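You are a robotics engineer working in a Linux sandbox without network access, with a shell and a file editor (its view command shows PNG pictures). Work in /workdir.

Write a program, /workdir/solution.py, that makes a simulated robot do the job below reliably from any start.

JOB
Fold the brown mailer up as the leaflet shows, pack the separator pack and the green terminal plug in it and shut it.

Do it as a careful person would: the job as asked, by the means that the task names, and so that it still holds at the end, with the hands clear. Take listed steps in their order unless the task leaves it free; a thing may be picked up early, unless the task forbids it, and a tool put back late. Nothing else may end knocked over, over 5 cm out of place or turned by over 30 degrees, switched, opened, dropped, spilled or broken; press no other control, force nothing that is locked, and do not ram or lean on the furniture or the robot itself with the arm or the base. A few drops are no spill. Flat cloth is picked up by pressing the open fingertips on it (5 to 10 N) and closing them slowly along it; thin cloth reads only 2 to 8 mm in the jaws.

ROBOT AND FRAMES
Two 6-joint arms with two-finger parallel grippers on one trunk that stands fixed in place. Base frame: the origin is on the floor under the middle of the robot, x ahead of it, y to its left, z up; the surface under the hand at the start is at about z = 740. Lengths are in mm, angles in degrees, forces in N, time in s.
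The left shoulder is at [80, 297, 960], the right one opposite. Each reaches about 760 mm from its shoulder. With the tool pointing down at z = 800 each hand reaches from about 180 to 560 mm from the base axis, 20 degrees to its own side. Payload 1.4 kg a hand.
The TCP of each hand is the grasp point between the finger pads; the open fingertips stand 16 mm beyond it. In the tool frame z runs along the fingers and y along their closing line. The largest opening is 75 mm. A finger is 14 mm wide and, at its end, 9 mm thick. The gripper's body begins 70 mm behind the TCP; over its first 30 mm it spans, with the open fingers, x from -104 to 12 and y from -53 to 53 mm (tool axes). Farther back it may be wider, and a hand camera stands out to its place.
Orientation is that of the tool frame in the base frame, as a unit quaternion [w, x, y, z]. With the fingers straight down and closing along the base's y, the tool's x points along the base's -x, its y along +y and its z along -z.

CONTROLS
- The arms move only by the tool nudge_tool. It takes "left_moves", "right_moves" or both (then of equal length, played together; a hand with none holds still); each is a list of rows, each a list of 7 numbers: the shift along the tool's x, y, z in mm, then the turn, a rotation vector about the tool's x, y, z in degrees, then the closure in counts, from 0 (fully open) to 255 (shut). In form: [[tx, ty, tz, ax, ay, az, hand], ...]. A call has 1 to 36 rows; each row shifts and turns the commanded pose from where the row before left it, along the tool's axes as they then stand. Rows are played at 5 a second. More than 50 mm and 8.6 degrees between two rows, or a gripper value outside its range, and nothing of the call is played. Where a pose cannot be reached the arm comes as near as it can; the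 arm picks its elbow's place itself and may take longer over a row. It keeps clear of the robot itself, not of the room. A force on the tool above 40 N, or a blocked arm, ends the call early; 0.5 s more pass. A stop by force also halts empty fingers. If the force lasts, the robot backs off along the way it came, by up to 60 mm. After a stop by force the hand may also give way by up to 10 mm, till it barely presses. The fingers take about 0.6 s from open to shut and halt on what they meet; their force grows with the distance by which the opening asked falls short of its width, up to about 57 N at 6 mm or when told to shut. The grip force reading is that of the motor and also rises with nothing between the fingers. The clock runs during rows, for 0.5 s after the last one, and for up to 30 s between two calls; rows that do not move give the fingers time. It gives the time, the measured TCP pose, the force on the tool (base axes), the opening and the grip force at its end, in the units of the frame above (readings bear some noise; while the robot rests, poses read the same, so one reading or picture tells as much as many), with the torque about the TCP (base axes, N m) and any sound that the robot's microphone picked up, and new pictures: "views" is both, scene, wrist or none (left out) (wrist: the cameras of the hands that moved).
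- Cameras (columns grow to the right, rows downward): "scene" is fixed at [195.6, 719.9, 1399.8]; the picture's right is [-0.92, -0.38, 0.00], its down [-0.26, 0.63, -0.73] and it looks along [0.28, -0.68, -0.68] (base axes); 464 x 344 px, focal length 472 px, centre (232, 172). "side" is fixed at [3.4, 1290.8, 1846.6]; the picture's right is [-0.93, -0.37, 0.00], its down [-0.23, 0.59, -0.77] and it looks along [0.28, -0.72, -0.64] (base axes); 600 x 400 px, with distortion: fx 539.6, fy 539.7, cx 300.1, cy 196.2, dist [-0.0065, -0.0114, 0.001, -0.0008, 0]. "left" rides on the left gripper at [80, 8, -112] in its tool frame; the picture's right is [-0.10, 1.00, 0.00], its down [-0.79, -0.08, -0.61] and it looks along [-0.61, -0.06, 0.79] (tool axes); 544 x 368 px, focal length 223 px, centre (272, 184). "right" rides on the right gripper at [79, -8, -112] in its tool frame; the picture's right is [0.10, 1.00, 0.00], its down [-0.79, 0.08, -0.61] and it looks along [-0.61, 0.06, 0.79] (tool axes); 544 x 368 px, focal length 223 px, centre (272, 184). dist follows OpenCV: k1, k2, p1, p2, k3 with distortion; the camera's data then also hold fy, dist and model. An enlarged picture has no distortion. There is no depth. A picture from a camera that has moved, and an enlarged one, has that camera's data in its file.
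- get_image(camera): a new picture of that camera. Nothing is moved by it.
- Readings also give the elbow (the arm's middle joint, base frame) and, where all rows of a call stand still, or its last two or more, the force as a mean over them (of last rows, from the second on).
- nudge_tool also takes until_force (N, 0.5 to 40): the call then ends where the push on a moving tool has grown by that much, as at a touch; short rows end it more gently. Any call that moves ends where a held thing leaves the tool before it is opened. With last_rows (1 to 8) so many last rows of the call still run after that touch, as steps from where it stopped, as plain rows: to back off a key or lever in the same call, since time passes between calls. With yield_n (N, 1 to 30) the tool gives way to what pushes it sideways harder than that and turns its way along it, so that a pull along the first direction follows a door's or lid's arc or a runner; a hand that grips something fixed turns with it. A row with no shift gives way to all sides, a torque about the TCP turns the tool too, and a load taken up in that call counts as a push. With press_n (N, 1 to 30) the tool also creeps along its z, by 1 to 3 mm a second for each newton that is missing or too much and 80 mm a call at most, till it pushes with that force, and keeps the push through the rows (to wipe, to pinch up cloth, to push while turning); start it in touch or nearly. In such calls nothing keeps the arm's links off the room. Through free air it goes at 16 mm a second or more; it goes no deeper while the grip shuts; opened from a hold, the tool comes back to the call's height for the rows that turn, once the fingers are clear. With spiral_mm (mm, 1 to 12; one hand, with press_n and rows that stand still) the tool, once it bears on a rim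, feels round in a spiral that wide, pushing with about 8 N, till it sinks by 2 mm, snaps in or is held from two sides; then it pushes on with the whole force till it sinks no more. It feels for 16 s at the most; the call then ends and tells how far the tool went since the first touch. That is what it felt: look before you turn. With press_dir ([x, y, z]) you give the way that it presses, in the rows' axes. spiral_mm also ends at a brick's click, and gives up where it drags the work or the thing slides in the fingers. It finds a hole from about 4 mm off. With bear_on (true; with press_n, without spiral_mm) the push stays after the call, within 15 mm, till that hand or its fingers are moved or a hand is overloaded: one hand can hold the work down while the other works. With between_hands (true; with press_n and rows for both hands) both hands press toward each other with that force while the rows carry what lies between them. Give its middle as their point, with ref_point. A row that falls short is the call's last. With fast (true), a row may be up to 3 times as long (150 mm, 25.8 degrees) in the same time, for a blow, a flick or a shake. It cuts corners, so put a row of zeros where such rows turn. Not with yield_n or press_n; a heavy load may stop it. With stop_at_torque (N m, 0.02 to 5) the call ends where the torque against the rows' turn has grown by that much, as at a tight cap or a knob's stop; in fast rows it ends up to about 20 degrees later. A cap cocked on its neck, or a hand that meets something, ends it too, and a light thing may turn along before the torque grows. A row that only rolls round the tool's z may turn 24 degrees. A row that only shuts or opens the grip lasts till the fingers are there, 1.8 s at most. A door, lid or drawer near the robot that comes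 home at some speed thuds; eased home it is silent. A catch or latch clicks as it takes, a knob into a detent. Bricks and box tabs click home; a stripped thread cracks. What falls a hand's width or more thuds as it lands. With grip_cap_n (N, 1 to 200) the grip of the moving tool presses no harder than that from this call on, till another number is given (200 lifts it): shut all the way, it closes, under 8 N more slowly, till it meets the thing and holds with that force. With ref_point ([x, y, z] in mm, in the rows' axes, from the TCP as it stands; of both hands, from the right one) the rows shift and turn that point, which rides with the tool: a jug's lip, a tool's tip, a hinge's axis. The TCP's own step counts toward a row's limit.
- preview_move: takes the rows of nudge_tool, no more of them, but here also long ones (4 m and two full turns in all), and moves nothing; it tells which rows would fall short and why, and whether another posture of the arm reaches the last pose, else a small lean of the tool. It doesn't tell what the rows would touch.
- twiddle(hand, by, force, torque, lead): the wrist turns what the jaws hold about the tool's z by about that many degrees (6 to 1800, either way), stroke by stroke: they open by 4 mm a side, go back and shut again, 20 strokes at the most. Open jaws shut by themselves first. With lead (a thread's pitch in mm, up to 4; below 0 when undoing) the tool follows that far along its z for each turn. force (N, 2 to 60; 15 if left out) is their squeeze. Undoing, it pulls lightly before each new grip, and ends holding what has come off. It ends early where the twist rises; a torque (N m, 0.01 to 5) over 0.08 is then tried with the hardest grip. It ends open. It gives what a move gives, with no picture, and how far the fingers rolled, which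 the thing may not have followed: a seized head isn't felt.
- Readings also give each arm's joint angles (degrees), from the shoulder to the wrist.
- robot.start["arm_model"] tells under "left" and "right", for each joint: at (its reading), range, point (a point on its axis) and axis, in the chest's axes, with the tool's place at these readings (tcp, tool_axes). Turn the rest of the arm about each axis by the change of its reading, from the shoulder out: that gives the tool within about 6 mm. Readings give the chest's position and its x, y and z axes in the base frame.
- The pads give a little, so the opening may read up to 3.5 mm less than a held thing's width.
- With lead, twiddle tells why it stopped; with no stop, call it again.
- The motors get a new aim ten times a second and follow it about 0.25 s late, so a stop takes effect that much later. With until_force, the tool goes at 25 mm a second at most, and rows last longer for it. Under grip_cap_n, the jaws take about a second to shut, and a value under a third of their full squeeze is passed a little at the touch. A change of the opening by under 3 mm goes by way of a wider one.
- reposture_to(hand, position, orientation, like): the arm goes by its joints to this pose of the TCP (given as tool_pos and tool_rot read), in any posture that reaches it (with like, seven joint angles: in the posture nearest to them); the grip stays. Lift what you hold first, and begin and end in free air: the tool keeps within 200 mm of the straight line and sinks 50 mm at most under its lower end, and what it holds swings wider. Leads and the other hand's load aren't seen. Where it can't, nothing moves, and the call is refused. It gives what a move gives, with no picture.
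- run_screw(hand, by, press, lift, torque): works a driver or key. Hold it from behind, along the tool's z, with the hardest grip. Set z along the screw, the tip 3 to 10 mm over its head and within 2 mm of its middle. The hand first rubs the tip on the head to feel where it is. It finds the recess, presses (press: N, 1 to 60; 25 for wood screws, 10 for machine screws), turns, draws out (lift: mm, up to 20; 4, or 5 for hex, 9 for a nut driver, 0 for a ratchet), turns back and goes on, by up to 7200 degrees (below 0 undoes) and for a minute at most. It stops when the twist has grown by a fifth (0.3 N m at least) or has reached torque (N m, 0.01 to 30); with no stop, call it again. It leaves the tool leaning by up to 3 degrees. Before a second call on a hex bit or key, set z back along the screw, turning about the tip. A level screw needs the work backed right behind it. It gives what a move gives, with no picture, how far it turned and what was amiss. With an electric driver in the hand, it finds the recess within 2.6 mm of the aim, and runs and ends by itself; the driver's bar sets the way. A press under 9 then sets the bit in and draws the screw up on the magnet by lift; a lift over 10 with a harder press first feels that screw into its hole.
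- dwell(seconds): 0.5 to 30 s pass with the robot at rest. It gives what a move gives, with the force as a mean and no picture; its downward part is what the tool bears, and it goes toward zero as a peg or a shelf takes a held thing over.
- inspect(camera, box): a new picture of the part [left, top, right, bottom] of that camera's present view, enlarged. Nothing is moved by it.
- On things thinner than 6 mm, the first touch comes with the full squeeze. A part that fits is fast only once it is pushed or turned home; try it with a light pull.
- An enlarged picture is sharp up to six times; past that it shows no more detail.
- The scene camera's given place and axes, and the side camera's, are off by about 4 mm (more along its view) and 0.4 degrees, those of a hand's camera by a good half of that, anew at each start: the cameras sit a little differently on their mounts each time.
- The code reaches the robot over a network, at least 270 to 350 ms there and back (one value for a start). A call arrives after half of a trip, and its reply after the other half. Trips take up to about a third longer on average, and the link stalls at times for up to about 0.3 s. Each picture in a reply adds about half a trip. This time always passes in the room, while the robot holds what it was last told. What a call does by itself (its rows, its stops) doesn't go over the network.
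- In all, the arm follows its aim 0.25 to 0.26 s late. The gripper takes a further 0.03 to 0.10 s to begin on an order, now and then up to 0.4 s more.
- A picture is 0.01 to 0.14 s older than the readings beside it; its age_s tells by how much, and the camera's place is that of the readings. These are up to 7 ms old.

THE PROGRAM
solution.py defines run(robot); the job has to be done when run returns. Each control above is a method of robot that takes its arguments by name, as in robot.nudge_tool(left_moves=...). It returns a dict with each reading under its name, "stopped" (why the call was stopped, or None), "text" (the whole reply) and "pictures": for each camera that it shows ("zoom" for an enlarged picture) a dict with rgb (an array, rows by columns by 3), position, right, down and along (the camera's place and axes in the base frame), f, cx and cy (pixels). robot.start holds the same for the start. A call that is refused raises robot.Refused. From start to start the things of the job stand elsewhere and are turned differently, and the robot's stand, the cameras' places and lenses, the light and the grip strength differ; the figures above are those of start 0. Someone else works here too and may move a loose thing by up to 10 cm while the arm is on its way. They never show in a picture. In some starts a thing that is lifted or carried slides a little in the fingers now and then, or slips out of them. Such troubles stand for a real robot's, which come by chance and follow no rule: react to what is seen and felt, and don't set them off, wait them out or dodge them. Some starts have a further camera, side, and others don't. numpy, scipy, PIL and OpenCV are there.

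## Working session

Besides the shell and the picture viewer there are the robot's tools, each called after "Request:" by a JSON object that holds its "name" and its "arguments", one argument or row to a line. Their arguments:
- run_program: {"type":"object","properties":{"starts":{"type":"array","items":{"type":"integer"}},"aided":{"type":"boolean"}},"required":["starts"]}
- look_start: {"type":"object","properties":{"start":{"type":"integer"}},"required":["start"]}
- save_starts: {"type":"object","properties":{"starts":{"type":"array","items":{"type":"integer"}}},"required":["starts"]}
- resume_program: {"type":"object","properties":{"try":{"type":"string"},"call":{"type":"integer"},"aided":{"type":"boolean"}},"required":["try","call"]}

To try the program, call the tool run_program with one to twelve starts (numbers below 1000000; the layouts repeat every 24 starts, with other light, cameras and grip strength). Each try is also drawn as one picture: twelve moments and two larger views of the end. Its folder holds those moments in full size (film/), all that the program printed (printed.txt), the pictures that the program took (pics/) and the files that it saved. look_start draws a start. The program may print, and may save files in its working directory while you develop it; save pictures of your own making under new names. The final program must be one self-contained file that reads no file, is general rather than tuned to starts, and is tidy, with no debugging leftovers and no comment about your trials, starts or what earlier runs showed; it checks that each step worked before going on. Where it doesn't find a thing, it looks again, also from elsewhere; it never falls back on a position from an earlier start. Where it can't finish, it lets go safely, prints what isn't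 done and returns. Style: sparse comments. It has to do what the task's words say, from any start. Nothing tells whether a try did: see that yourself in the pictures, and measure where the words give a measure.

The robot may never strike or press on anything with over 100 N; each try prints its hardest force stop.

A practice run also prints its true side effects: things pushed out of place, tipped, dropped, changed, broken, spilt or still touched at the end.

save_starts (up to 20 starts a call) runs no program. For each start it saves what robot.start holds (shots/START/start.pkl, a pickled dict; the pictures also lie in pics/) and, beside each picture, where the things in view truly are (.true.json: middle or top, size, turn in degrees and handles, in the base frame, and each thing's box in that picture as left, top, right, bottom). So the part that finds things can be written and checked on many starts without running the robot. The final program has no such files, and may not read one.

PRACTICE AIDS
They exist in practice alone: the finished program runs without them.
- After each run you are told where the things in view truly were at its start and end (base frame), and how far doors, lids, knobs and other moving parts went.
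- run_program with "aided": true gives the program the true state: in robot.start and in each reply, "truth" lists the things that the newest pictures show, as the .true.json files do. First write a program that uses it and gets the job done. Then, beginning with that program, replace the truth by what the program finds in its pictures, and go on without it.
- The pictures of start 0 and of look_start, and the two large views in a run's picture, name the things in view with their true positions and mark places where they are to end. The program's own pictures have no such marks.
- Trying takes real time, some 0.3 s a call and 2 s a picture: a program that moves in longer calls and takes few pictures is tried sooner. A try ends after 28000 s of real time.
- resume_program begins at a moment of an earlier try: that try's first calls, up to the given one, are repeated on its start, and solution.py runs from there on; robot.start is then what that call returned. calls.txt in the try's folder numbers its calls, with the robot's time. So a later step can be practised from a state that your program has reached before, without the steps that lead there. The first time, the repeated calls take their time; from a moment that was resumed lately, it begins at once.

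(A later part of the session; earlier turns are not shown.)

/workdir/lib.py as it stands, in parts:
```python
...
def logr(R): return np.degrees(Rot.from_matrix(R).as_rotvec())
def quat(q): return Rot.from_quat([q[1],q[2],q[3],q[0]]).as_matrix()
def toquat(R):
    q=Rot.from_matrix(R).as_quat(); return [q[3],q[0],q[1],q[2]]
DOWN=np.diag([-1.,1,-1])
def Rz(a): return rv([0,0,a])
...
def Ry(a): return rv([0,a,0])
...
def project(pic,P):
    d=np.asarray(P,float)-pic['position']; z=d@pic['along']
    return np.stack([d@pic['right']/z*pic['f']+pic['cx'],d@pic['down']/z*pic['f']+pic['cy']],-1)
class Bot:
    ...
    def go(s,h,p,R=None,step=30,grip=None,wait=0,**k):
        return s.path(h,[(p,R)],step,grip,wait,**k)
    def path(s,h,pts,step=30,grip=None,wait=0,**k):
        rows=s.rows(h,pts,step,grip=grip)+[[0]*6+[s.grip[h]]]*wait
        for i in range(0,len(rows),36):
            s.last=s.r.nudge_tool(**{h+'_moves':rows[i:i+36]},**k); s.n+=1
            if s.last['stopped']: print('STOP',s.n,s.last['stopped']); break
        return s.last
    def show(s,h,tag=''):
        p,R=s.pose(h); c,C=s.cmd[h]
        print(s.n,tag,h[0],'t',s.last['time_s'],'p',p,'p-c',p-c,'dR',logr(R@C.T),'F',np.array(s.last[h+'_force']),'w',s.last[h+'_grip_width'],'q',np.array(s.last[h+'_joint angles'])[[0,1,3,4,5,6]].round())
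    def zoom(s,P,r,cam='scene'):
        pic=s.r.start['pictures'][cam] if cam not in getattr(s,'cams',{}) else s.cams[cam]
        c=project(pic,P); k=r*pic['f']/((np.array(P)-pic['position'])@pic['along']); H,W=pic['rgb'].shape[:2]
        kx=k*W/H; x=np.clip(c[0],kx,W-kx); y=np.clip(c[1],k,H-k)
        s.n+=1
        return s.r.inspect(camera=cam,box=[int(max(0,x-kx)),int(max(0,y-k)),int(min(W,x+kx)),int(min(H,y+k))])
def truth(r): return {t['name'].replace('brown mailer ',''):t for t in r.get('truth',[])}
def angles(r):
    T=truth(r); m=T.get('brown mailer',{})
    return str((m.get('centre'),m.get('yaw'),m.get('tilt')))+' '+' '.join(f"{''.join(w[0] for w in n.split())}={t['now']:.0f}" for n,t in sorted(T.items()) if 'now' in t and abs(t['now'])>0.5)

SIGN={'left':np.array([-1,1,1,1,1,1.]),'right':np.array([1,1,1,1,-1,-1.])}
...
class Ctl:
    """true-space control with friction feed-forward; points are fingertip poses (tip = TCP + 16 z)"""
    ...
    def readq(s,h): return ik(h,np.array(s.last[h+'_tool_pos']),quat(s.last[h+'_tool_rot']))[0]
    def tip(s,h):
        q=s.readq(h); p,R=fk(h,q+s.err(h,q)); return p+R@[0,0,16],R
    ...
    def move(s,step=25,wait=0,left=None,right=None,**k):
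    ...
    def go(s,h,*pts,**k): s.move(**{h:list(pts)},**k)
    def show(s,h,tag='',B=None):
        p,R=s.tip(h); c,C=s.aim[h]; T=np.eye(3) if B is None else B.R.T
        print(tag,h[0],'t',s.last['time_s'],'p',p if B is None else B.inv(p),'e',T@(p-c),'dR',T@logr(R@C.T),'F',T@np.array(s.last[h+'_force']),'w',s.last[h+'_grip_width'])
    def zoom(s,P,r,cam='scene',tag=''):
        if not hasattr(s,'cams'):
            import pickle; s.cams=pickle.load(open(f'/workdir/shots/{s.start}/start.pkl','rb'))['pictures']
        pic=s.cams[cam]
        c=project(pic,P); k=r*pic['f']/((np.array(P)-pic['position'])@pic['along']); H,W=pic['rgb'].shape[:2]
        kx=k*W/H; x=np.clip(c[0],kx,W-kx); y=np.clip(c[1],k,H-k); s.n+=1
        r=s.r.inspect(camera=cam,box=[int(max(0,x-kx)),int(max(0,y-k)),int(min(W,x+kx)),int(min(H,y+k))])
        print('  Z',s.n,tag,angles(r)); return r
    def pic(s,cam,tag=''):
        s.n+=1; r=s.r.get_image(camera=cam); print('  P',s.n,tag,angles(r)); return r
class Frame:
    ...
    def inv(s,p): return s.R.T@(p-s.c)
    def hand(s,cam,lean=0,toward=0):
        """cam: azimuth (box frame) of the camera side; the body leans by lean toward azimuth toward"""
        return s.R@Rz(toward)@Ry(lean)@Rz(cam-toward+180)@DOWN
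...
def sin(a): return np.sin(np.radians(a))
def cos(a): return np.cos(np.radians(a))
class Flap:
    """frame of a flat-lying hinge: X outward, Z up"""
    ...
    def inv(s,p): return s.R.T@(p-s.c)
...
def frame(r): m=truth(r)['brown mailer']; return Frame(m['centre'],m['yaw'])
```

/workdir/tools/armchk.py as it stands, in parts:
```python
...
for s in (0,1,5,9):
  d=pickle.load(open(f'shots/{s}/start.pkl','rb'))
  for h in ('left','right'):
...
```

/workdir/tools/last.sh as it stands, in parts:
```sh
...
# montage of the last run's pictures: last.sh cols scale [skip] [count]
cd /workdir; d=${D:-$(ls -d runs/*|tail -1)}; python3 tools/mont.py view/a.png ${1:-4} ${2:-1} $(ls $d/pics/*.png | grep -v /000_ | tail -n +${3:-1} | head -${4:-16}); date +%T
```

```bash
cd /workdir && tail -4 runs/032_start22/calls.txt | cut -c1-150 && cat >> lib.py <<'E'
def _sync(s,h,up=0):
    p=np.array(s.last[h+'_tool_pos'])+[0,0,up]; R=quat(s.last[h+'_tool_rot'])
    s.last=s.r.reposture_to(hand=h,position=list(map(float,p)),orientation=list(map(float,toquat(R))),like=list(s.last[h+'_joint angles'])); s.n+=1
    s.cmd[h]=(p,R); s.aim[h]=s.tip(h); s.q[h]=s.readq(h); s.F[h]=np.zeros(3)
Ctl.sync=_sync
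E
cat > solution.py <<'E'
import sys,time,pickle; sys.path.insert(0,'/workdir')
from lib import *
def run(robot):
    c=Ctl(robot,{h:pickle.load(open(f'/workdir/cal22_{h}.pkl','rb')) for h in SIGN}); c.start=22; h='right'
    c.sync('left',5); c.sync(h,30); r=c.pic('scene'); B=frame(r); a0=truth(r)['front wall']['now']
    if a0<8: return
    HR=Ry(10)@Rz(-90)@Ry(25)@Rz(180)@DOWN; HL=B.hand(180,35,190); F=Flap(B,60,-53.4,-90,59.6)
    def arc(a):
        t=np.clip((a-80)/50,0,1)
        p=np.array([59.6*cos(a)+3,0,max(59.6*sin(a)-10,5)])*(1-t)+t*np.array([47*cos(a)+4*sin(a),0,47*sin(a)+4])
        return (F(*p),)
    c.move(right=[(F(60,0,70),HR,255),(F(69,0,50),),(F(69,0,7),)],wait=1)
    c.move(left=[(B(-50,35,70),HL,255),(B(-50,35,8),)])
    c.ff['left']=0; c.go('left',(B(-50,35,2),None,None,(0,0,-15)),wait=1); c.show('left','hold',B)
    def to(a,b): c.go(h,*[arc(k) for k in np.linspace(a,b,int(abs(a-b)/9)+2)],wait=2)
    def fw(): return truth(c.last)['front wall']['now']
    to(a0,90); print('90',fw()); c.pic('scene')
    for a in (140,160,175,185):
        to(90,a); x=fw(); c.show(h,'',F); to(a,70); print(a,x,fw())
    c.zoom(B(0,0,30),160)
    def back(a): return (F(45*cos(a)-9*sin(a),0,45*sin(a)+2),)
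    c.go(h,(F(40,0,80),),(F(-30,0,80),),back(120))
    for a in (75,60,45,25,5):
        c.go(h,*[back(k) for k in np.linspace(120,a,10)],wait=2); x=fw(); c.go(h,*[back(k) for k in np.linspace(a,120,10)],wait=2); print('back',a,x,fw())
    c.go(h,(F(-30,0,80),),(F(60,0,80),),(F(69,0,50),),(F(69,0,7),)); to(15,95)
    for t in (1,5,15,30,60,90):
        for k in range(max(1,t//30)): c.last=robot.dwell(seconds=min(t,30))
        x=fw(); to(95,30); print('creep',t,x,fw()); to(30,95)
E
```

```text
62 69.8 s nudge_tool
63 70.1 s preview_move
64 71.5 s nudge_tool
65 71.8 s preview_move
```

Request:
{"name": "resume_program", "arguments": {
  "try": "032_start22",
  "call": 64,
  "aided": true
}}

```text
start 22: the program ran to its end; ended at 406 s after 88 calls; force stops 0; side effects: spares box is still touched; picture: runs/033_start22/film.png
truly, at the start (base frame, mm): brown mailer middle [365.0, -53.0, 741.0], turned -98.0 degrees; separator pack middle [488.0, 231.0, 749.0], turned 111.0 degrees; brown mailer inside top [369.0, -54.0, 742.0], turned -98.0 degrees; green terminal plug middle [605.0, -225.0, 749.0], turned -74.0 degrees; brown mailer left front ear middle [298.0, 64.0, 741.0], turned to -0.0 degrees (shut 90.0, open 0.0); brown mailer left wall top middle [385.0, 94.0, 741.0], turned to 0.0 degrees (shut 90.0, open 0.0); brown mailer left outer wall middle [381.0, 62.0, 741.0], turned to -0.0 degrees (shut 90.0, open 0.0); brown mailer left inner wall middle [389.0, 125.0, 741.0], turned to 0.0 degrees (shut 90.0, open 0.0); brown mailer front wall middle [283.0, -42.0, 741.0], turned to 0.0 degrees (shut 90.0, open 0.0); brown mailer left back ear middle [461.0, 42.0, 741.0], turned to 0.0 degrees (shut 90.0, open 0.0); brown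 mailer back wall middle [448.0, -64.0, 741.0], turned to -0.0 degrees (shut 90.0, open 0.0); brown mailer left lid wing middle [544.0, 23.0, 741.0], turned to 0.0 degrees (shut 90.0, open 0.0); brown mailer right front ear middle [269.0, -148.0, 741.0], turned to -0.0 degrees (shut 90.0, open 0.0); brown mailer right outer wall middle [349.0, -168.0, 741.0], turned to -0.0 degrees (shut 90.0, open 0.0); brown mailer lid middle [529.0, -76.0, 741.0], turned to -0.0 degrees (shut 90.0, open 0.0); brown mailer right inner wall middle [340.0, -231.0, 741.0], turned to 0.0 degrees (shut 90.0, open 0.0)
truly, at the end (base frame, mm): brown mailer middle [371.0, -58.0, 741.0], turned -94.0 degrees; separator pack middle [488.0, 231.0, 749.0], turned 111.0 degrees; brown mailer inside top [375.0, -58.0, 742.0], turned -94.0 degrees; green terminal plug middle [605.0, -225.0, 749.0], turned -74.0 degrees; brown mailer left outer wall middle [379.0, 58.0, 741.0], turned to 0.0 degrees (shut 90.0, open 0.0); brown mailer left back ear middle [460.0, 42.0, 741.0], turned to 0.1 degrees (shut 90.0, open 0.0); brown mailer right front ear middle [282.0, -158.0, 748.0], turned to 0.2 degrees (shut 90.0, open 0.0); brown mailer front wall middle [289.0, -52.0, 749.0], turned to 14.9 degrees (shut 90.0, open 0.0); brown mailer back wall middle [454.0, -64.0, 741.0], turned to 0.0 degrees (shut 90.0, open 0.0); brown mailer left wall top middle [382.0, 90.0, 741.0], turned to -0.0 degrees (shut 90.0, open 0.0); brown mailer right outer wall middle [362.0, -174.0, 741.0], turned to 0.0 degrees (shut 90.0, open 0.0); brown mailer left front ear middle [298.0, 55.0, 748.0], turned to -0.0 degrees (shut 90.0, open 0.0); brown mailer left inner wall middle [384.0, 122.0, 741.0], turned to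 -0.0 degrees (shut 90.0, open 0.0); brown mailer right wall top middle [359.0, -206.0, 741.0], turned to -0.0 degrees (shut 90.0, open 0.0); brown mailer left lid wing middle [545.0, 29.0, 741.0], turned to 0.0 degrees (shut 90.0, open 0.0); brown mailer right inner wall middle [357.0, -238.0, 741.0], turned to -0.0 degrees (shut 90.0, open 0.0)
truly, parts that move: brown mailer left front ear turns from 90 (shut) to 0 (open) degrees: -0 at the start, -0 to -0 on the way, -0 at the end; brown mailer left wall top turns from 90 (shut) to 0 (open) degrees: 0 at the start, 0 to 0 on the way, -0 at the end; brown mailer left outer wall turns from 90 (shut) to 0 (open) degrees: -0 at the start, -0.1 to 0.1 on the way, 0 at the end; brown mailer left inner wall turns from 90 (shut) to 0 (open) degrees: 0 at the start, 0 to 0 on the way, -0 at the end; brown mailer front wall turns from 90 (shut) to 0 (open) degrees: 0 at the start, 0 to 17.7 on the way, 14.9 at the end; brown mailer left back ear turns from 90 (shut) to 0 (open) degrees: 0 at the start, 0 to 0.1 on the way, 0.1 at the end; brown mailer back wall turns from 90 (shut) to 0 (open) degrees: -0 at the start, -0.1 to -0 on the way, 0 at the end; brown mailer left lid wing turns from 90 (shut) to 0 (open) degrees: 0 at the start, 0 to 0 on the way, 0 at the end
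  P 3  ([364.0, -54.0, 741.0], -99.0, 0) fw=17
hold l t 79.8 p [-57.1  25.9  -0.6] e [-7.1 -9.1 -2.6] dR [-1.7  1.7  0.5] F [-0.2 -0.9 13. ] w 0.0
90 17.7
  P 12  ([367.0, -56.0, 741.0], -97.0, 0) fw=18
 r t 86.7 p [-30.6  -0.1  33. ] e [ 2.8 -0.1 -1.2] dR [-0.2 -0.9 -0.2] F [3.7 0.8 1.3] w 0.0
140 17.7 17.7
 r t 93.3 p [-41.8   1.2  19.2] e [ 1.   1.2 -0.9] dR [ 0.2 -0.  -0. ] F [3.8 1.6 1.4] w 0.0
160 17.7 17.7
 r t 101.0 p [-45.2   1.7   6.6] e [ 1.3  1.7 -1.5] dR [-0.   0.   0.1] F [3.5 1.3 2.4] w 0.0
175 17.7 17.7
 r t 109.1 p [-45.1   3.3   2.5] e [2.1 3.3 2.6] dR [ 0.  -0.6 -0.1] F [4.9 3.1 5.8] w 0.0
185 17.7 17.7
  Z 29  ([367.0, -56.0, 741.0], -97.0, 0) fw=18
back 75 17.7 17.7
back 60 17.7 17.7
back 45 17.7 17.7
back 25 17.7 17.7
back 5 0.9 10.2
creep 1 14.5 14.5
creep 5 14.9 14.9
creep 15 14.9 14.9
creep 30 14.9 14.9
creep 60 14.9 14.9
creep 90 14.8 14.8
```

```bash
cd /workdir && python3 - <<'E'
import pickle,numpy as np
np.set_printoptions(precision=2,suppress=True)
for h in('left','right'): print(pickle.load(open(f'cal22_{h}.pkl','rb')).reshape(5,6))
E
python3 - <<'E'
s=open('/workdir/solution.py').read()
s=s.replace("p=np.array([59.6*cos(a)+3,0,max(59.6*sin(a)-10,5)])","p=np.array([59.6*cos(a)-4,0,max(59.6*sin(a)-14,5)])")
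s=s.replace("to(a0,90); print('90',fw()); c.pic('scene')","B=frame(c.last); print(angles(c.last)); F=Flap(B,60,-53.4,-90,59.6); c.go(h,arc(a0),step=8,wait=1); c.show(h,'',F); to(a0,90); print('90',fw())\n    if fw()<50: return")
s=s.replace("to(15,95)","c.go(h,arc(15),wait=1); to(15,95)")
s=s.replace("Ry(10)@Rz(-90)@Ry(25)","Ry(5)@Rz(-90)@Ry(25)")
open('/workdir/solution.py','w').write(s)
E
```

```text
[[-0.77  1.23 -1.11  0.85 -1.06 -2.78]
 [ 0.09 -2.27 -0.95 -0.02  0.08  0.1 ]
 [-0.   -0.01  0.13 -0.15 -0.03 -0.02]
 [-0.22 -0.14 -0.01  0.   -0.11  0.  ]
 [-0.45 -0.2  -0.32 -0.57 -0.23  0.02]]
[[-1.6   1.92 -5.59  3.81 -0.1   0.76]
 [-1.4   0.87  0.21  0.29  0.21 -0.02]
 [-0.    0.09  0.58  1.08  0.21 -0.22]
 [-0.11 -0.25  0.02  0.06 -0.02 -0.01]
 [-2.19 -0.7   1.14  1.2  -0.6   0.19]]
```

Request:
{"name": "resume_program", "arguments": {
  "try": "032_start22",
  "call": 64,
  "aided": true
}}

```text
start 22: the program ran to its end; ended at 86 s after 13 calls; force stops 0; side effects: spares box is still touched; spares box front is still touched; picture: runs/034_start22/film.png
truly, at the start (base frame, mm): brown mailer middle [365.0, -53.0, 741.0], turned -98.0 degrees; separator pack middle [488.0, 231.0, 749.0], turned 111.0 degrees; brown mailer inside top [369.0, -54.0, 742.0], turned -98.0 degrees; green terminal plug middle [605.0, -225.0, 749.0], turned -74.0 degrees; brown mailer left front ear middle [298.0, 64.0, 741.0], turned to -0.0 degrees (shut 90.0, open 0.0); brown mailer left wall top middle [385.0, 94.0, 741.0], turned to 0.0 degrees (shut 90.0, open 0.0); brown mailer left outer wall middle [381.0, 62.0, 741.0], turned to -0.0 degrees (shut 90.0, open 0.0); brown mailer left inner wall middle [389.0, 125.0, 741.0], turned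 to 0.0 degrees (shut 90.0, open 0.0); brown mailer front wall middle [283.0, -42.0, 741.0], turned to 0.0 degrees (shut 90.0, open 0.0); brown mailer left back ear middle [461.0, 42.0, 741.0], turned to 0.0 degrees (shut 90.0, open 0.0); brown mailer back wall middle [448.0, -64.0, 741.0], turned to -0.0 degrees (shut 90.0, open 0.0); brown mailer left lid wing middle [544.0, 23.0, 741.0], turned to 0.0 degrees (shut 90.0, open 0.0); brown mailer right front ear middle [269.0, -148.0, 741.0], turned to -0.0 degrees (shut 90.0, open 0.0); brown mailer right outer wall middle [349.0, -168.0, 741.0], turned to -0.0 degrees (shut 90.0, open 0.0); brown mailer lid middle [529.0, -76.0, 741.0], turned to -0.0 degrees (shut 90.0, open 0.0); brown mailer right inner wall middle [340.0, -231.0, 741.0], turned to 0.0 degrees (shut 90.0, open 0.0)
truly, at the end (base frame, mm): brown mailer middle [377.0, -60.0, 741.0], turned -90.0 degrees; separator pack middle [488.0, 231.0, 749.0], turned 111.0 degrees; brown mailer inside top [381.0, -60.0, 742.0], turned -90.0 degrees; green terminal plug middle [605.0, -225.0, 749.0], turned -74.0 degrees; brown mailer right front ear middle [301.0, -166.0, 760.0], turned to 0.3 degrees (shut 90.0, open 0.0); brown mailer left outer wall middle [377.0, 56.0, 741.0], turned to 0.0 degrees (shut 90.0, open 0.0); brown mailer left back ear middle [459.0, 46.0, 741.0], turned to 0.0 degrees (shut 90.0, open 0.0); brown mailer front wall middle [301.0, -59.0, 760.0], turned to 41.2 degrees (shut 90.0, open 0.0); brown mailer back wall middle [460.0, -60.0, 741.0], turned to 0.0 degrees (shut 90.0, open 0.0); brown mailer left wall top middle [378.0, 88.0, 741.0], turned to -0.0 degrees (shut 90.0, open 0.0); brown mailer left front ear middle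 [303.0, 48.0, 760.0], turned to 0.0 degrees (shut 90.0, open 0.0); brown mailer left inner wall middle [378.0, 120.0, 741.0], turned to -0.0 degrees (shut 90.0, open 0.0); brown mailer right outer wall middle [376.0, -176.0, 741.0], turned to 0.0 degrees (shut 90.0, open 0.0); brown mailer right wall top middle [376.0, -208.0, 741.0], turned to -0.0 degrees (shut 90.0, open 0.0); brown mailer left lid wing middle [544.0, 39.0, 741.0], turned to 0.0 degrees (shut 90.0, open 0.0); brown mailer lid middle [543.0, -61.0, 741.0], turned to -0.0 degrees (shut 90.0, open 0.0)
truly, parts that move: brown mailer left front ear turns from 90 (shut) to 0 (open) degrees: -0 at the start, -0 to -0 on the way, 0 at the end; brown mailer left wall top turns from 90 (shut) to 0 (open) degrees: 0 at the start, 0 to 0 on the way, -0 at the end; brown mailer left outer wall turns from 90 (shut) to 0 (open) degrees: -0 at the start, -0 to -0 on the way, 0 at the end; brown mailer left inner wall turns from 90 (shut) to 0 (open) degrees: 0 at the start, 0 to 0 on the way, -0 at the end; brown mailer front wall turns from 90 (shut) to 0 (open) degrees: 0 at the start, 0 to 41.2 on the way, 41.2 at the end; brown mailer left back ear turns from 90 (shut) to 0 (open) degrees: 0 at the start, 0 to 0 on the way, 0 at the end; brown mailer back wall turns from 90 (shut) to 0 (open) degrees: -0 at the start, -0 to -0 on the way, 0 at the end; brown mailer left lid wing turns from 90 (shut) to 0 (open) degrees: 0 at the start, 0 to 0 on the way, 0 at the end
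  P 3  ([364.0, -54.0, 741.0], -99.0, 0) fw=17
hold l t 80.0 p [-56.8  26.7  -0.6] e [-6.8 -8.3 -2.6] dR [-1.8  1.6  0.5] F [ 0.7 -1.4 14.2] w 0.0
([364.0, -54.0, 741.0], -99.0, 0) fw=17
 r t 81.9 p [67.6  4.1  3.8] e [14.7  4.1 -1.2] dR [ 0.7 -3.2  0.2] F [5.4 2.  3.5] w 0.0
90 41.2
```

```bash
cd /workdir
python3 - <<'E'
s=open('/workdir/solution.py').read()
s=s.replace("HL=B.hand(180,35,190)","HL=B.hand(180,20,180)")
s=s.replace("c.move(left=[(B(-50,35,70),HL,255),(B(-50,35,8),)])","c.move(left=[(B(-50,68,70),HL,0),(B(-50,68,8),)])")
s=s.replace("(B(-50,35,2),None,None,(0,0,-15))","(B(-50,68,2),None,None,(0,0,-15))")
s=s.replace("max(59.6*sin(a)-14,5)","max(59.6*sin(a)-12,9)").replace("F(69,0,7)","F(69,0,9)").replace("59.6*cos(a)-4","59.6*cos(a)-6")
s=s.replace("c.go(h,arc(15),wait=1); to(15,95)","a0=fw(); c.go(h,arc(a0),wait=1); to(a0,95)")
open('/workdir/solution.py','w').write(s)
E
```

```text
(no output)
```

Request:
{"name": "resume_program", "arguments": {
  "try": "032_start22",
  "call": 64,
  "aided": true
}}

```text
start 22: the program ran to its end; ended at 409 s after 91 calls; force stops 0; side effects: spares box is still touched; spares box front is still touched; spares box back is still touched; picture: runs/035_start22/film.png
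truly, at the start (base frame, mm): brown mailer middle [365.0, -53.0, 741.0], turned -98.0 degrees; separator pack middle [488.0, 231.0, 749.0], turned 111.0 degrees; brown mailer inside top [369.0, -54.0, 742.0], turned -98.0 degrees; green terminal plug middle [605.0, -225.0, 749.0], turned -74.0 degrees; brown mailer left front ear middle [298.0, 64.0, 741.0], turned to -0.0 degrees (shut 90.0, open 0.0); brown mailer left wall top middle [385.0, 94.0, 741.0], turned to 0.0 degrees (shut 90.0, open 0.0); brown mailer left outer wall middle [381.0, 62.0, 741.0], turned to -0.0 degrees (shut 90.0, open 0.0); brown mailer left inner wall middle [389.0, 125.0, 741.0], turned to 0.0 degrees (shut 90.0, open 0.0); brown mailer front wall middle [283.0, -42.0, 741.0], turned to 0.0 degrees (shut 90.0, open 0.0); brown mailer left back ear middle [461.0, 42.0, 741.0], turned to 0.0 degrees (shut 90.0, open 0.0); brown mailer back wall middle [448.0, -64.0, 741.0], turned to -0.0 degrees (shut 90.0, open 0.0); brown mailer left lid wing middle [544.0, 23.0, 741.0], turned to 0.0 degrees (shut 90.0, open 0.0); brown mailer right front ear middle [269.0, -148.0, 741.0], turned to -0.0 degrees (shut 90.0, open 0.0); brown mailer right outer wall middle [349.0, -168.0, 741.0], turned to -0.0 degrees (shut 90.0, open 0.0); brown mailer lid middle [529.0, -76.0, 741.0], turned to -0.0 degrees (shut 90.0, open 0.0); brown mailer right inner wall middle [340.0, -231.0, 741.0], turned to 0.0 degrees (shut 90.0, open 0.0)
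truly, at the end (base frame, mm): brown mailer middle [366.0, -57.0, 741.0], turned -97.0 degrees; separator pack middle [488.0, 231.0, 749.0], turned 111.0 degrees; brown mailer inside top [370.0, -57.0, 742.0], turned -97.0 degrees; green terminal plug middle [605.0, -225.0, 749.0], turned -74.0 degrees; brown mailer right front ear middle [299.0, -155.0, 770.0], turned to -10.9 degrees (shut 90.0, open 0.0); brown mailer left back ear middle [461.0, 39.0, 741.0], turned to 0.4 degrees (shut 90.0, open 0.0); brown mailer back wall middle [449.0, -67.0, 741.0], turned to -0.0 degrees (shut 90.0, open 0.0); brown mailer front wall middle [317.0, -50.0, 770.0], turned to 97.9 degrees (shut 90.0, open 0.0); brown mailer left outer wall middle [381.0, 58.0, 741.0], turned to 0.0 degrees (shut 90.0, open 0.0); brown mailer right outer wall middle [351.0, -172.0, 741.0], turned to 0.0 degrees (shut 90.0, open 0.0); brown mailer left lid wing middle [545.0, 21.0, 741.0], turned to 0.4 degrees (shut 90.0, open 0.0); brown mailer left wall top middle [385.0, 90.0, 741.0], turned to -0.0 degrees (shut 90.0, open 0.0); brown mailer right wall top middle [347.0, -204.0, 741.0], turned to -0.0 degrees (shut 90.0, open 0.0); brown mailer lid middle [531.0, -78.0, 741.0], turned to 0.1 degrees (shut 90.0, open 0.0); brown mailer left front ear middle [326.0, 56.0, 770.0], turned to -10.8 degrees (shut 90.0, open 0.0); brown mailer left inner wall middle [389.0, 122.0, 741.0], turned to -0.0 degrees (shut 90.0, open 0.0)
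truly, parts that move: brown mailer left front ear turns from 90 (shut) to 0 (open) degrees: -0 at the start, -39.3 to -0 on the way, -10.8 at the end; brown mailer left wall top turns from 90 (shut) to 0 (open) degrees: 0 at the start, 0 to 0 on the way, -0 at the end; brown mailer left outer wall turns from 90 (shut) to 0 (open) degrees: -0 at the start, -0 to -0 on the way, 0 at the end; brown mailer left inner wall turns from 90 (shut) to 0 (open) degrees: 0 at the start, 0 to 0 on the way, -0 at the end; brown mailer front wall turns from 90 (shut) to 0 (open) degrees: 0 at the start, 0 to 153.8 on the way, 97.9 at the end; brown mailer left back ear turns from 90 (shut) to 0 (open) degrees: 0 at the start, 0 to 0.4 on the way, 0.4 at the end; brown mailer back wall turns from 90 (shut) to 0 (open) degrees: -0 at the start, -0.1 to 1 on the way, -0 at the end; brown mailer left lid wing turns from 90 (shut) to 0 (open) degrees: 0 at the start, 0 to 0.4 on the way, 0.4 at the end
  P 3  ([364.0, -54.0, 741.0], -99.0, 0) fw=17
hold l t 80.2 p [-54.5  62.4  -2.2] e [-4.5 -5.6 -4.2] dR [-1.   1.1 -0.1] F [ 2.6 -0.2 13.7] w 74.3
([364.0, -54.0, 741.0], -99.0, 0) fw=17
 r t 82.1 p [63.7  6.6  5.9] e [12.8  6.6 -3.1] dR [ 1.3 -2.7  0.1] F [5.  2.9 2.2] w 0.0
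90 83.4
 r t 88.5 p [-21.2   4.4  34.2] e [12.3  4.4 -0. ] dR [ 0.6 -2.7 -0.2] F [4.6 3.4 4.3] w 0.0
140 126.5 82.1
 r t 95.1 p [-33.3   1.9  26. ] e [9.5 1.9 5.9] dR [ 0.  -2.3 -0.1] F [5.9 3.6 9.3] w 0.0
160 144.6 81.9
 r t 102.8 p [-35.9   0.2  23.5] e [10.6  0.2 15.4] dR [-0.8 -2.3  1.4] F [ 7.1  5.1 15.5] w 0.0
175 147.5 84.6
 r t 110.9 p [-37.8   0.9  18.8] e [ 9.4  0.9 18.9] dR [-0.6 -1.9  1.9] F [ 6.2  6.8 19.6] w 0.0
185 152.7 89.3
  Z 30  ([366.0, -57.0, 741.0], -97.0, 0) fw=89 lfe=-24 rfe=-24
back 75 78.2 79.5
back 60 74.5 79.5
back 45 72.5 79.4
back 25 28.2 56.9
back 5 0.4 28.0
creep 1 99.7 36.0
creep 5 100.3 34.8
creep 15 99.4 35.9
creep 30 99.1 37.1
creep 60 99.8 35.9
creep 90 99.8 34.3
```

```bash
cd /workdir
cat > tools/top.py <<'E'
import sys,pickle,cv2,json,glob; sys.path.insert(0,'/workdir')
from lib import *
from PIL import Image
ims=[]
for s in range(24):
    d=pickle.load(open(f'shots/{s}/start.pkl','rb'))['pictures']
    k=3.2; xs=np.arange(900,120,-k); ys=np.arange(520,-520,-k); X,Y=np.meshgrid(xs,ys,indexing='ij'); P=np.stack([X,Y,X*0+740],-1)
    out=np.zeros((*X.shape,3),np.uint8); have=np.zeros(X.shape,bool)
    for cam in ('left','right','scene','side'):
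        if cam not in d: continue
        p=d[cam]; u=project(p,P).astype(np.float32); H,W=p['rgb'].shape[:2]
        im=cv2.remap(p['rgb'],u[...,0],u[...,1],cv2.INTER_LINEAR); ok=(u[...,0]>0)&(u[...,0]<W-1)&(u[...,1]>0)&(u[...,1]<H-1)&((P-p['position'])@p['along']>0)&(im.max(2)>70)&~have
        out[ok]=im[ok]; have|=ok
    for x in (165,365,637): cv2.line(out,(0,int((900-x)/k)),(400,int((900-x)/k)),(255,0,0),1)
    cv2.line(out,(int(520/k),0),(int(520/k),400),(255,0,0),1)
    cv2.putText(out,str(s),(4,16),0,.6,(255,0,255),2); ims.append(out)
Image.fromarray(np.vstack([np.hstack(ims[i:i+5]+[ims[0]*0]*(5-len(ims[i:i+5]))) for i in range(0,24,5)])).save('view/a.png')
E
python3 tools/top.py
```

```text
(no output)
```

View /workdir/view/a.png

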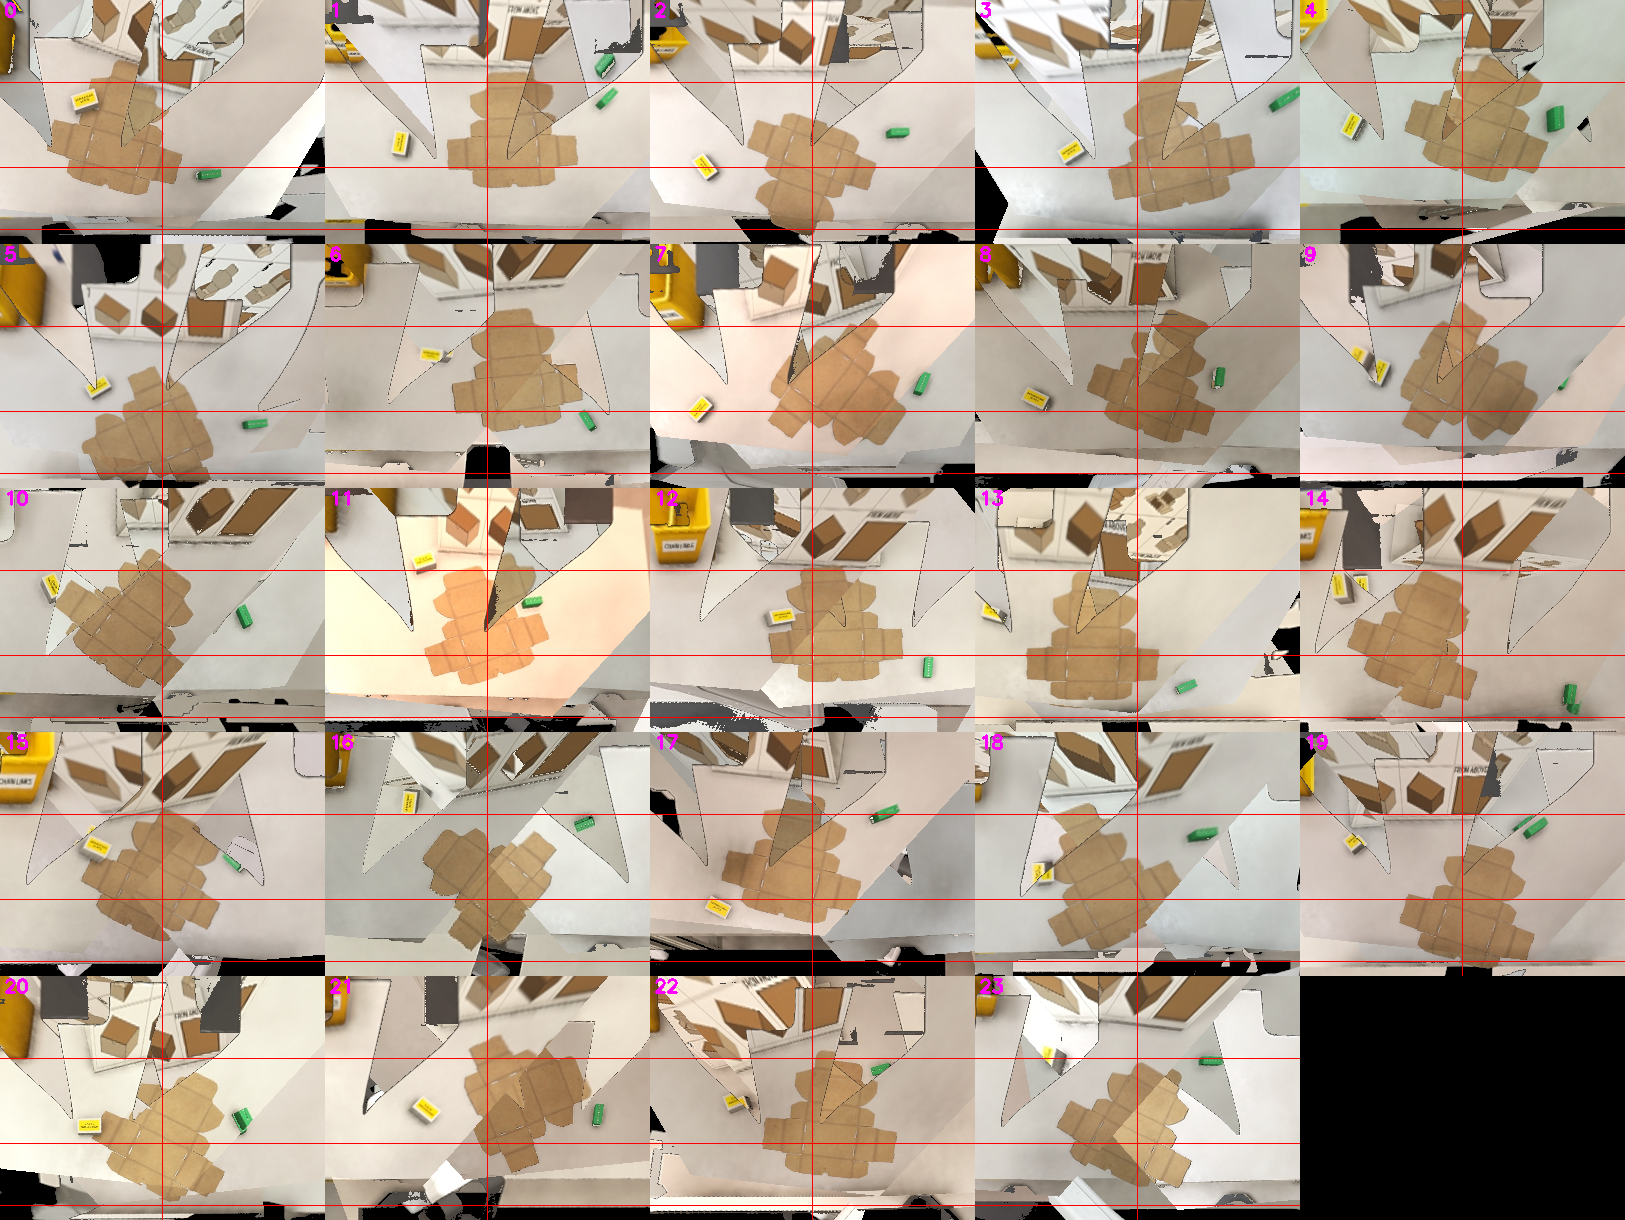

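```bash
cd /workdir
for r in 022 023 025; do echo == $r; tail -n +4 runs/${r}_start22/solution.py | cut -c1-230 | head -30; cat runs/${r}_start22/printed.txt | cut -c1-200 | head -22; done
```

```text
== 022
    c=Ctl(robot,{h:pickle.load(open(f'/workdir/cal22_{h}.pkl','rb')) for h in SIGN}); c.start=22
    B=Frame([365,-53.3],-98.0); h='right'
    c.move(left=[(B(-220,0,150),)])
    for lean,cap,u in ((20,7,45),(20,8,50),(20,8,55),(20,8,50)):
        def H(a): return B.R@Rx(-a)@Ry(lean)@Rz(180)@DOWN
        sg=np.sign((H(0)@[0,1,0])@(B.R@[0,-1,0])); tx=5*np.sign(lean)
        def R(u,v,z,a,w,g,F=(0,0,0)): return (B(u,v,z)-H(a)@[tx,-sg*w/2,0],H(a),g,B.R@np.array(F,float))
        def show(t):
            p,Q=c.tip('right'); w=c.last['right_grip_width']
            print(t,B.inv(p+Q@[tx,sg*w/2,0]),B.inv(p+Q@[tx,-sg*w/2,0]),B.R.T@c.last['right_force'],w,c.last['right_grip_force'],angles(c.last))
        c.ff[h]=1
        c.go(h,R(u,-40,40,-1.3,75,0),R(u,-40,5,-1.3,75,0),step=15,wait=1,grip_cap_n=200); c.settle(h)
        c.ff[h]=0
        c.go(h,R(u,-40,1,-1.3,75,0,(0,0,-18)),wait=1); show('down')
        g=255; c.go(h,R(u,-40,1,-1.3,72,g,(0,0,-18)),wait=5,grip_cap_n=cap)
        show('shut')
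        w=c.last['right_grip_width']; a=35
        c.go(h,*[R(u,-40,1,k,w-k*.07,g,(0,0,-16)) for k in (5,11,17,23,29,35)],views='wrist'); show(a)
        c.go(h,R(u,-40,1,a,75,0,(0,0,-12)),wait=2); c.go(h,R(u,-40,40,a,75,0)); r=c.pic('scene')
        m=truth(r)['brown mailer']; B=Frame(m['centre'],m['yaw'])
        a0=truth(r)['front wall']['now']
        if a0>7.5: break
    c.ff[h]=1
    HR=B.R@Rx(15)@Ry(30)@Rz(180)@DOWN; HL=B.hand(180,35,190); U=65
    c.move(right=[(B(U,-122,70),HR,255)],grip_cap_n=200); c.move(left=[(B(-45,10,60),HL,255),(B(-45,10,8),)])
    c.ff['left']=0; c.go('left',(B(-45,10,2),None,None,(0,0,-15)),wait=1); c.show('left','hold',B)
    def arc(a,r=60): return B(U,-53.4-r*np.cos(np.radians(a)),1+r*np.sin(np.radians(a)))+B.R@[-4,-5,-10]
    c.go(h,(B(U,-124,6),),wait=1); c.settle(h); c.go(h,(B(U,-116,4),),step=8,views='wrist'); c.show(h,'under',B)
    last=a0+4
    for a in (30,45,60,90,110,125):
down [  47.6 -118.1   -0.7] [ 47.3 -43.5   0.2] [-0.5 -1.6 18. ] 74.6 0.1 ([365.0, -53.0, 741.0], -98.0, 0) 
shut [  48.1 -114.4   -1. ] [ 47.7 -44.5   0.3] [ 0.4 -2.1 17.3] 69.9 8.2 ([364.0, -53.0, 741.0], -98.0, 0) 
Traceback (most recent call last):
  File "solution.py", line 21, in run
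    c.go(h,*[R(u,-40,1,k,w-k*.07,g,(0,0,-16)) for k in (5,11,17,23,29,35)],views='wrist'); show(a)
    ~~~~^^^^^^^^^^^^^^^^^^^^^^^^^^^^^^^^^^^^^^^^^^^^^^^^^^^^^^^^^^^^^^^^^^^^^^^^^^^^^^^^^
  File "/workdir/lib.py", line 141, in go
    def go(s,h,*pts,**k): s.move(**{h:list(pts)},**k)
                          ~~~~~~^^^^^^^^^^^^^^^^^^^^^
  File "/workdir/lib.py", line 140, in move
    if np.linalg.norm(e)>9 or np.linalg.norm(d)>22: raise RuntimeError(f'{h} off {d} {e} call {s.n}')
                                                    ^^^^^^^^^^^^^^^^^^^^^^^^^^^^^^^^^^^^^^^^^^^^^^^^^
RuntimeError: right off [ 15.7  -6.4 -16.2] [-2.  -5.5  2. ] call 7
== 023
    c=Ctl(robot,{h:pickle.load(open(f'/workdir/cal22_{h}.pkl','rb')) for h in SIGN}); c.start=22
    B=Frame([365,-53.3],-98.0); h='right'
    c.move(left=[(B(-220,0,150),)])
    for lean,cap,u in ((20,10,45),(20,12,50),(20,10,55),(30,10,50),(10,10,50),(20,15,50),(20,10,40),(20,10,50)):
        def H(a): return B.R@Rx(-a)@Ry(lean)@Rz(180)@DOWN
        sg=np.sign((H(0)@[0,1,0])@(B.R@[0,-1,0])); tx=5*np.sign(lean)
        def R(u,v,z,a,w,g,F=(0,0,0)): return (B(u,v,z)-H(a)@[tx,-sg*w/2,0],H(a),g,B.R@np.array(F,float))
        def show(t):
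            p,Q=c.tip('right'); w=c.last['right_grip_width']
            print(t,B.inv(p+Q@[tx,sg*w/2,0]),B.inv(p+Q@[tx,-sg*w/2,0]),B.R.T@c.last['right_force'],w,c.last['right_grip_force'],angles(c.last))
        c.ff[h]=1
        c.go(h,R(u,-40,40,-1.3,75,0),R(u,-40,5,-1.3,75,0),step=15,wait=1,grip_cap_n=200); c.settle(h)
        c.ff[h]=0
        c.go(h,R(u,-40,1,-1.3,75,0,(0,0,-18)),wait=1); show('down')
        g=255; c.go(h,R(u,-40,1,-1.3,72,g,(0,0,-18)),wait=5,grip_cap_n=cap)
        show('shut')
        w=c.last['right_grip_width']; a=35
        c.go(h,*[R(u,-40,1,k,w-k*.07,g,(0,0,-16)) for k in (5,11,17,23,29,35)],views='wrist'); show(a)
        c.go(h,R(u,-40,1,a,75,0,(0,0,-12)),wait=2); c.go(h,R(u,-40,40,a,75,0)); r=c.pic('scene')
        m=truth(r)['brown mailer']; B=Frame(m['centre'],m['yaw'])
        a0=truth(r)['front wall']['now']
        if a0>7.5: break
    c.ff[h]=1
    HR=B.R@Rx(15)@Ry(30)@Rz(180)@DOWN; HL=B.hand(180,35,190); U=65
    c.move(right=[(B(U,-122,70),HR,255)],grip_cap_n=200); c.move(left=[(B(-45,10,60),HL,255),(B(-45,10,8),)])
    c.ff['left']=0; c.go('left',(B(-45,10,2),None,None,(0,0,-15)),wait=1); c.show('left','hold',B)
    def arc(a,r=60): return B(U,-53.4-r*np.cos(np.radians(a)),1+r*np.sin(np.radians(a)))+B.R@[-4,-5,-10]
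    c.go(h,(B(U,-124,6),),wait=1); c.settle(h); c.go(h,(B(U,-116,4),),step=8,views='wrist'); c.show(h,'under',B)
    last=a0+4
    for a in (30,45,60,90,110,125):
down [  47.7 -118.3   -0.6] [ 47.5 -43.7   0.2] [-0.6 -1.7 18.4] 74.6 0.1 ([365.0, -53.0, 741.0], -98.0, 0) 
shut [  48.4 -114.3   -0.9] [ 47.9 -44.6   0.3] [ 0.4 -1.9 17.4] 69.7 7.1 ([364.0, -53.0, 741.0], -98.0, 0) 
35 [ 48.9 -46.4  -0.2] [ 48.9 -46.3  -0.3] [-0.3 -1.6  7.6] 0.2 20.8 ([359.0, -53.0, 741.0], -98.0, 0) fw=1
  P 10  ([361.0, -53.0, 741.0], -98.0, 0) fw=1
down [  54.  -118.    -0.5] [ 53.9 -43.3   0.4] [ 1.4 -2.8 19.7] 74.7 0.0 ([361.0, -53.0, 741.0], -98.0, 0) fw=1
shut [  54.3 -114.9   -1.2] [ 54.1 -44.    0.2] [ 2.2 -3.7 19.9] 70.9 12.7 ([360.0, -53.0, 741.0], -98.0, 0) fw=1
35 [ 55.9 -70.5  17.4] [ 55.5 -38.5  -1.3] [ 1.4 -3.4 12.2] 37.0 0.0 ([360.0, -53.0, 741.0], -98.0, 0) fw=4
  P 20  ([360.0, -53.0, 741.0], -98.0, 0) fw=4
down [  58.  -117.1   -0.5] [ 57.9 -42.7   0.4] [-0.4 -2.1 16.6] 74.4 0.2 ([360.0, -53.0, 741.0], -98.0, 0) fw=4
shut [  58.4 -114.3   -1. ] [ 58.1 -44.2   0.2] [ 0.7 -2.3 17.4] 70.1 10.2 ([360.0, -53.0, 741.0], -98.0, 0) fw=4
35 [ 61.1 -93.3  32.3] [ 60.7 -41.2  -1.2] [ 1.2 -5.  14.5] 62.0 6.5 ([361.0, -53.0, 741.0], -99.0, 0) fw=45
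  P 28  ([361.0, -53.0, 741.0], -99.0, 0) fw=18
hold l t 65.8 p [-51.2   4.5  -0.3] e [-6.2 -5.5 -2.3] dR [-1.3  1.4  0.4] F [-0.5  0.  14.6] w 0.0
Traceback (most recent call last):
  File "solution.py", line 31, in run
    c.go(h,(B(U,-124,6),),wait=1); c.settle(h); c.go(h,(B(U,-116,4),),step=8,views='wrist'); c.show(h,'under',B)
                                                ~~~~^^^^^^^^^^^^^^^^^^^^^^^^^^^^^^^^^^^^^^^
  File "/workdir/lib.py", line 141, in go
== 025
    c=Ctl(robot,{h:pickle.load(open(f'/workdir/cal22_{h}.pkl','rb')) for h in SIGN}); c.start=22
    for h in SIGN:
        p,R=c.cmd[h]; c.last=robot.reposture_to(hand=h,position=list(p+[0,0,20]),orientation=toquat(R)); c.cmd[h]=(p+[0,0,20],R); c.aim[h]=c.tip(h)
    h='right'; r=c.pic('scene'); m=truth(r)['brown mailer']; B=Frame(m['centre'],m['yaw']); a0=truth(r)['front wall']['now']
    HR=B.R@Rx(6)@Ry(30)@Rz(180)@DOWN; HL=B.hand(180,35,190); U=60
    c.move(right=[(B(U,-118,70),HR,255)],grip_cap_n=200); c.move(left=[(B(-40,10,60),HL,255),(B(-40,10,8),)])
    c.ff['left']=0; c.go('left',(B(-40,10,2),None,None,(0,0,-15)),wait=1); c.show('left','hold',B)
    def arc(a,r=60): return B(U,-53.4-r*np.cos(np.radians(a)),1+r*np.sin(np.radians(a)))+B.R@[-4,-4,-10]
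    c.go(h,(B(U,-119,8),),wait=1); c.go(h,(B(U,-114,8),),step=8,views='wrist'); c.show(h,'under',B)
    last=a0+4
    for a in (45,60,75,90,110,125,140):
        c.go(h,*[(arc(k),) for k in np.arange(a,last,-8)[::-1]],wait=1); c.show(h,a,B); print('held',angles(c.last))
        back=[(arc(k),) for k in np.arange(a,max(a*.35,18),-8)]
        if a==90:
            c.go(h,*back,wait=2); print('  back',angles(c.last)); c.go(h,*back[::-1],wait=1)
            c.last=robot.dwell(seconds=20); c.n+=1; print('held 20s',angles(c.last))
        c.go(h,*back,wait=2); print('  back',angles(c.last))
        last=max(a*.35,18)
    c.pic('scene'); c.mark('a')
    for i in range(3): print(angles(robot.dwell(seconds=15)))
  P 1  ([360.0, -52.0, 741.0], -98.0, 0) 
hold l t 65.1 p [-45.7   3.   -0.2] e [-5.7 -7.  -2.2] dR [-1.4  1.4 -0. ] F [-0.8 -0.2 15.1] w 0.0
under r t 67.5 p [  61.6 -114.6   38.4] e [ 1.6 -0.6 30.4] dR [-0.1 -0.6 -0.1] F [ 1.1 -2.1  1.4] w 0.0
45 r t 69.9 p [ 54.  -98.3  66.8] e [-2.   1.6 33.4] dR [0.4 0.5 0.1] F [-0.4 -1.1 -3.1] w 0.0
held ([360.0, -52.0, 741.0], -98.0, 0) 
  back ([360.0, -52.0, 741.0], -98.0, 0) 
60 r t 74.1 p [ 55.2 -85.6  75.5] e [-0.8  1.8 32.5] dR [0.2 0.4 0.1] F [-1.6 -0.9 -3. ] w 0.0
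held ([360.0, -52.0, 741.0], -98.0, 0) 
  back ([360.0, -52.0, 741.0], -98.0, 0) 
75 r t 78.8 p [ 55.  -72.6  78.5] e [-1.   0.3 29.6] dR [-0.2 -0.1  0.3] F [ 2.  -4.1 -0.2] w 0.0
held ([360.0, -52.0, 741.0], -98.0, 0) 
  back ([360.0, -52.0, 741.0], -98.0, 0) 
90 r t 84.0 p [ 55.  -57.1  81.9] e [-1.   0.3 30.9] dR [-0.2  0.1  0.1] F [ 1.5 -3.3 -0.6] w 0.0
held ([360.0, -52.0, 741.0], -98.0, 0) 
  back ([360.0, -52.0, 741.0], -98.0, 0) 
held 20s ([361.0, -52.0, 741.0], -98.0, 0) 
  back ([361.0, -52.0, 741.0], -98.0, 0) 
110 r t 116.1 p [ 56.7 -37.1  77.8] e [ 0.7 -0.2 30.4] dR [-0.2  0.1 -0.1] F [ 2.1 -4.   1. ] w 0.0
held ([361.0, -52.0, 741.0], -98.0, 0) 
  back ([361.0, -52.0, 741.0], -98.0, 0) 
125 r t 122.4 p [ 54.9 -23.1  70.4] e [-1.1 -0.1 30.2] dR [-0.  -0.1  0.3] F [ 1.7 -4.4  0. ] w 0.0
held ([361.0, -52.0, 741.0], -98.0, 0) 
```

```bash
cd /workdir && cat > solution.py <<'E'
import sys,time,pickle; sys.path.insert(0,'/workdir')
from lib import *
def run(robot):
    c=Ctl(robot,{h:pickle.load(open(f'/workdir/cal22_{h}.pkl','rb')) for h in SIGN}); c.start=22; c.pre=False
    B=Frame([365,-53.3],-98.0); h='right'
    c.move(left=[(B(-260,0,150),)],right=[(B(30,50,80),B.R@Rz(180)@DOWN)],views='wrist')
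    def st(t,p0):
        m=truth(c.last)['brown mailer']; b=frame(c.last); p,R=c.tip(h)
        print(t,'box',b.c[:2]-B.c[:2],b.yaw-B.yaw,'tip',p-p0,'lag',p-c.aim[h][0],logr(R@c.aim[h][1].T),'F',np.array(c.last[h+'_force'])); return b
    for n,g,d,a in ((4,0,(0,40,0),0),(8,0,(0,-50,0),0),(4,0,(0,0,0),20),(10,0,(0,0,0),-20),(4,255,(-30,0,0),0)):
        H=B.R@Rz(180)@DOWN; p=B(20,45,1); c.ff[h]=1
        c.go(h,(p+[0,0,20],H,g),(p+[0,0,3],),step=15,wait=1); c.settle(h,n=2); c.ff[h]=0
        c.go(h,(p,H,g,(0,0,-n)),wait=1); p0=c.tip(h)[0]
        try: c.go(h,(p+d,Rz(a)@H,g,(0,0,-n)),step=8,wait=2)
        except RuntimeError as e: print(e)
        b=st((n,g,d,a),p0); c.go(h,(c.tip(h)[0]+[0,0,5],),(c.tip(h)[0]+[0,0,25],)); B=frame(c.last)
    for z,lean,p,d in ((-2,0,(148,-70),(-40,40)),(-1,25,(148,70),(-40,-40)),(-4,0,(148,-70),(-40,40))):
        H=B.hand(330,lean,np.degrees(np.arctan2(-d[1],-d[0]))); c.ff[h]=1
        c.go(h,(B(*p,25),H,255),(B(*p,3),),step=20,wait=1); c.settle(h,n=2); c.go(h,(B(*p,z),),wait=1); p0=c.tip(h)[0]; print(B.inv(p0))
        try: c.go(h,(B(p[0]+d[0],p[1]+d[1],z),),step=8,wait=2)
        except RuntimeError as e: print(e)
        b=st((z,lean,p),p0); print(b.inv(c.tip(h)[0])); c.go(h,(c.tip(h)[0]+[0,0,5],),(c.tip(h)[0]+[0,0,25],)); B=frame(c.last)
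E
```

```text
(no output)
```

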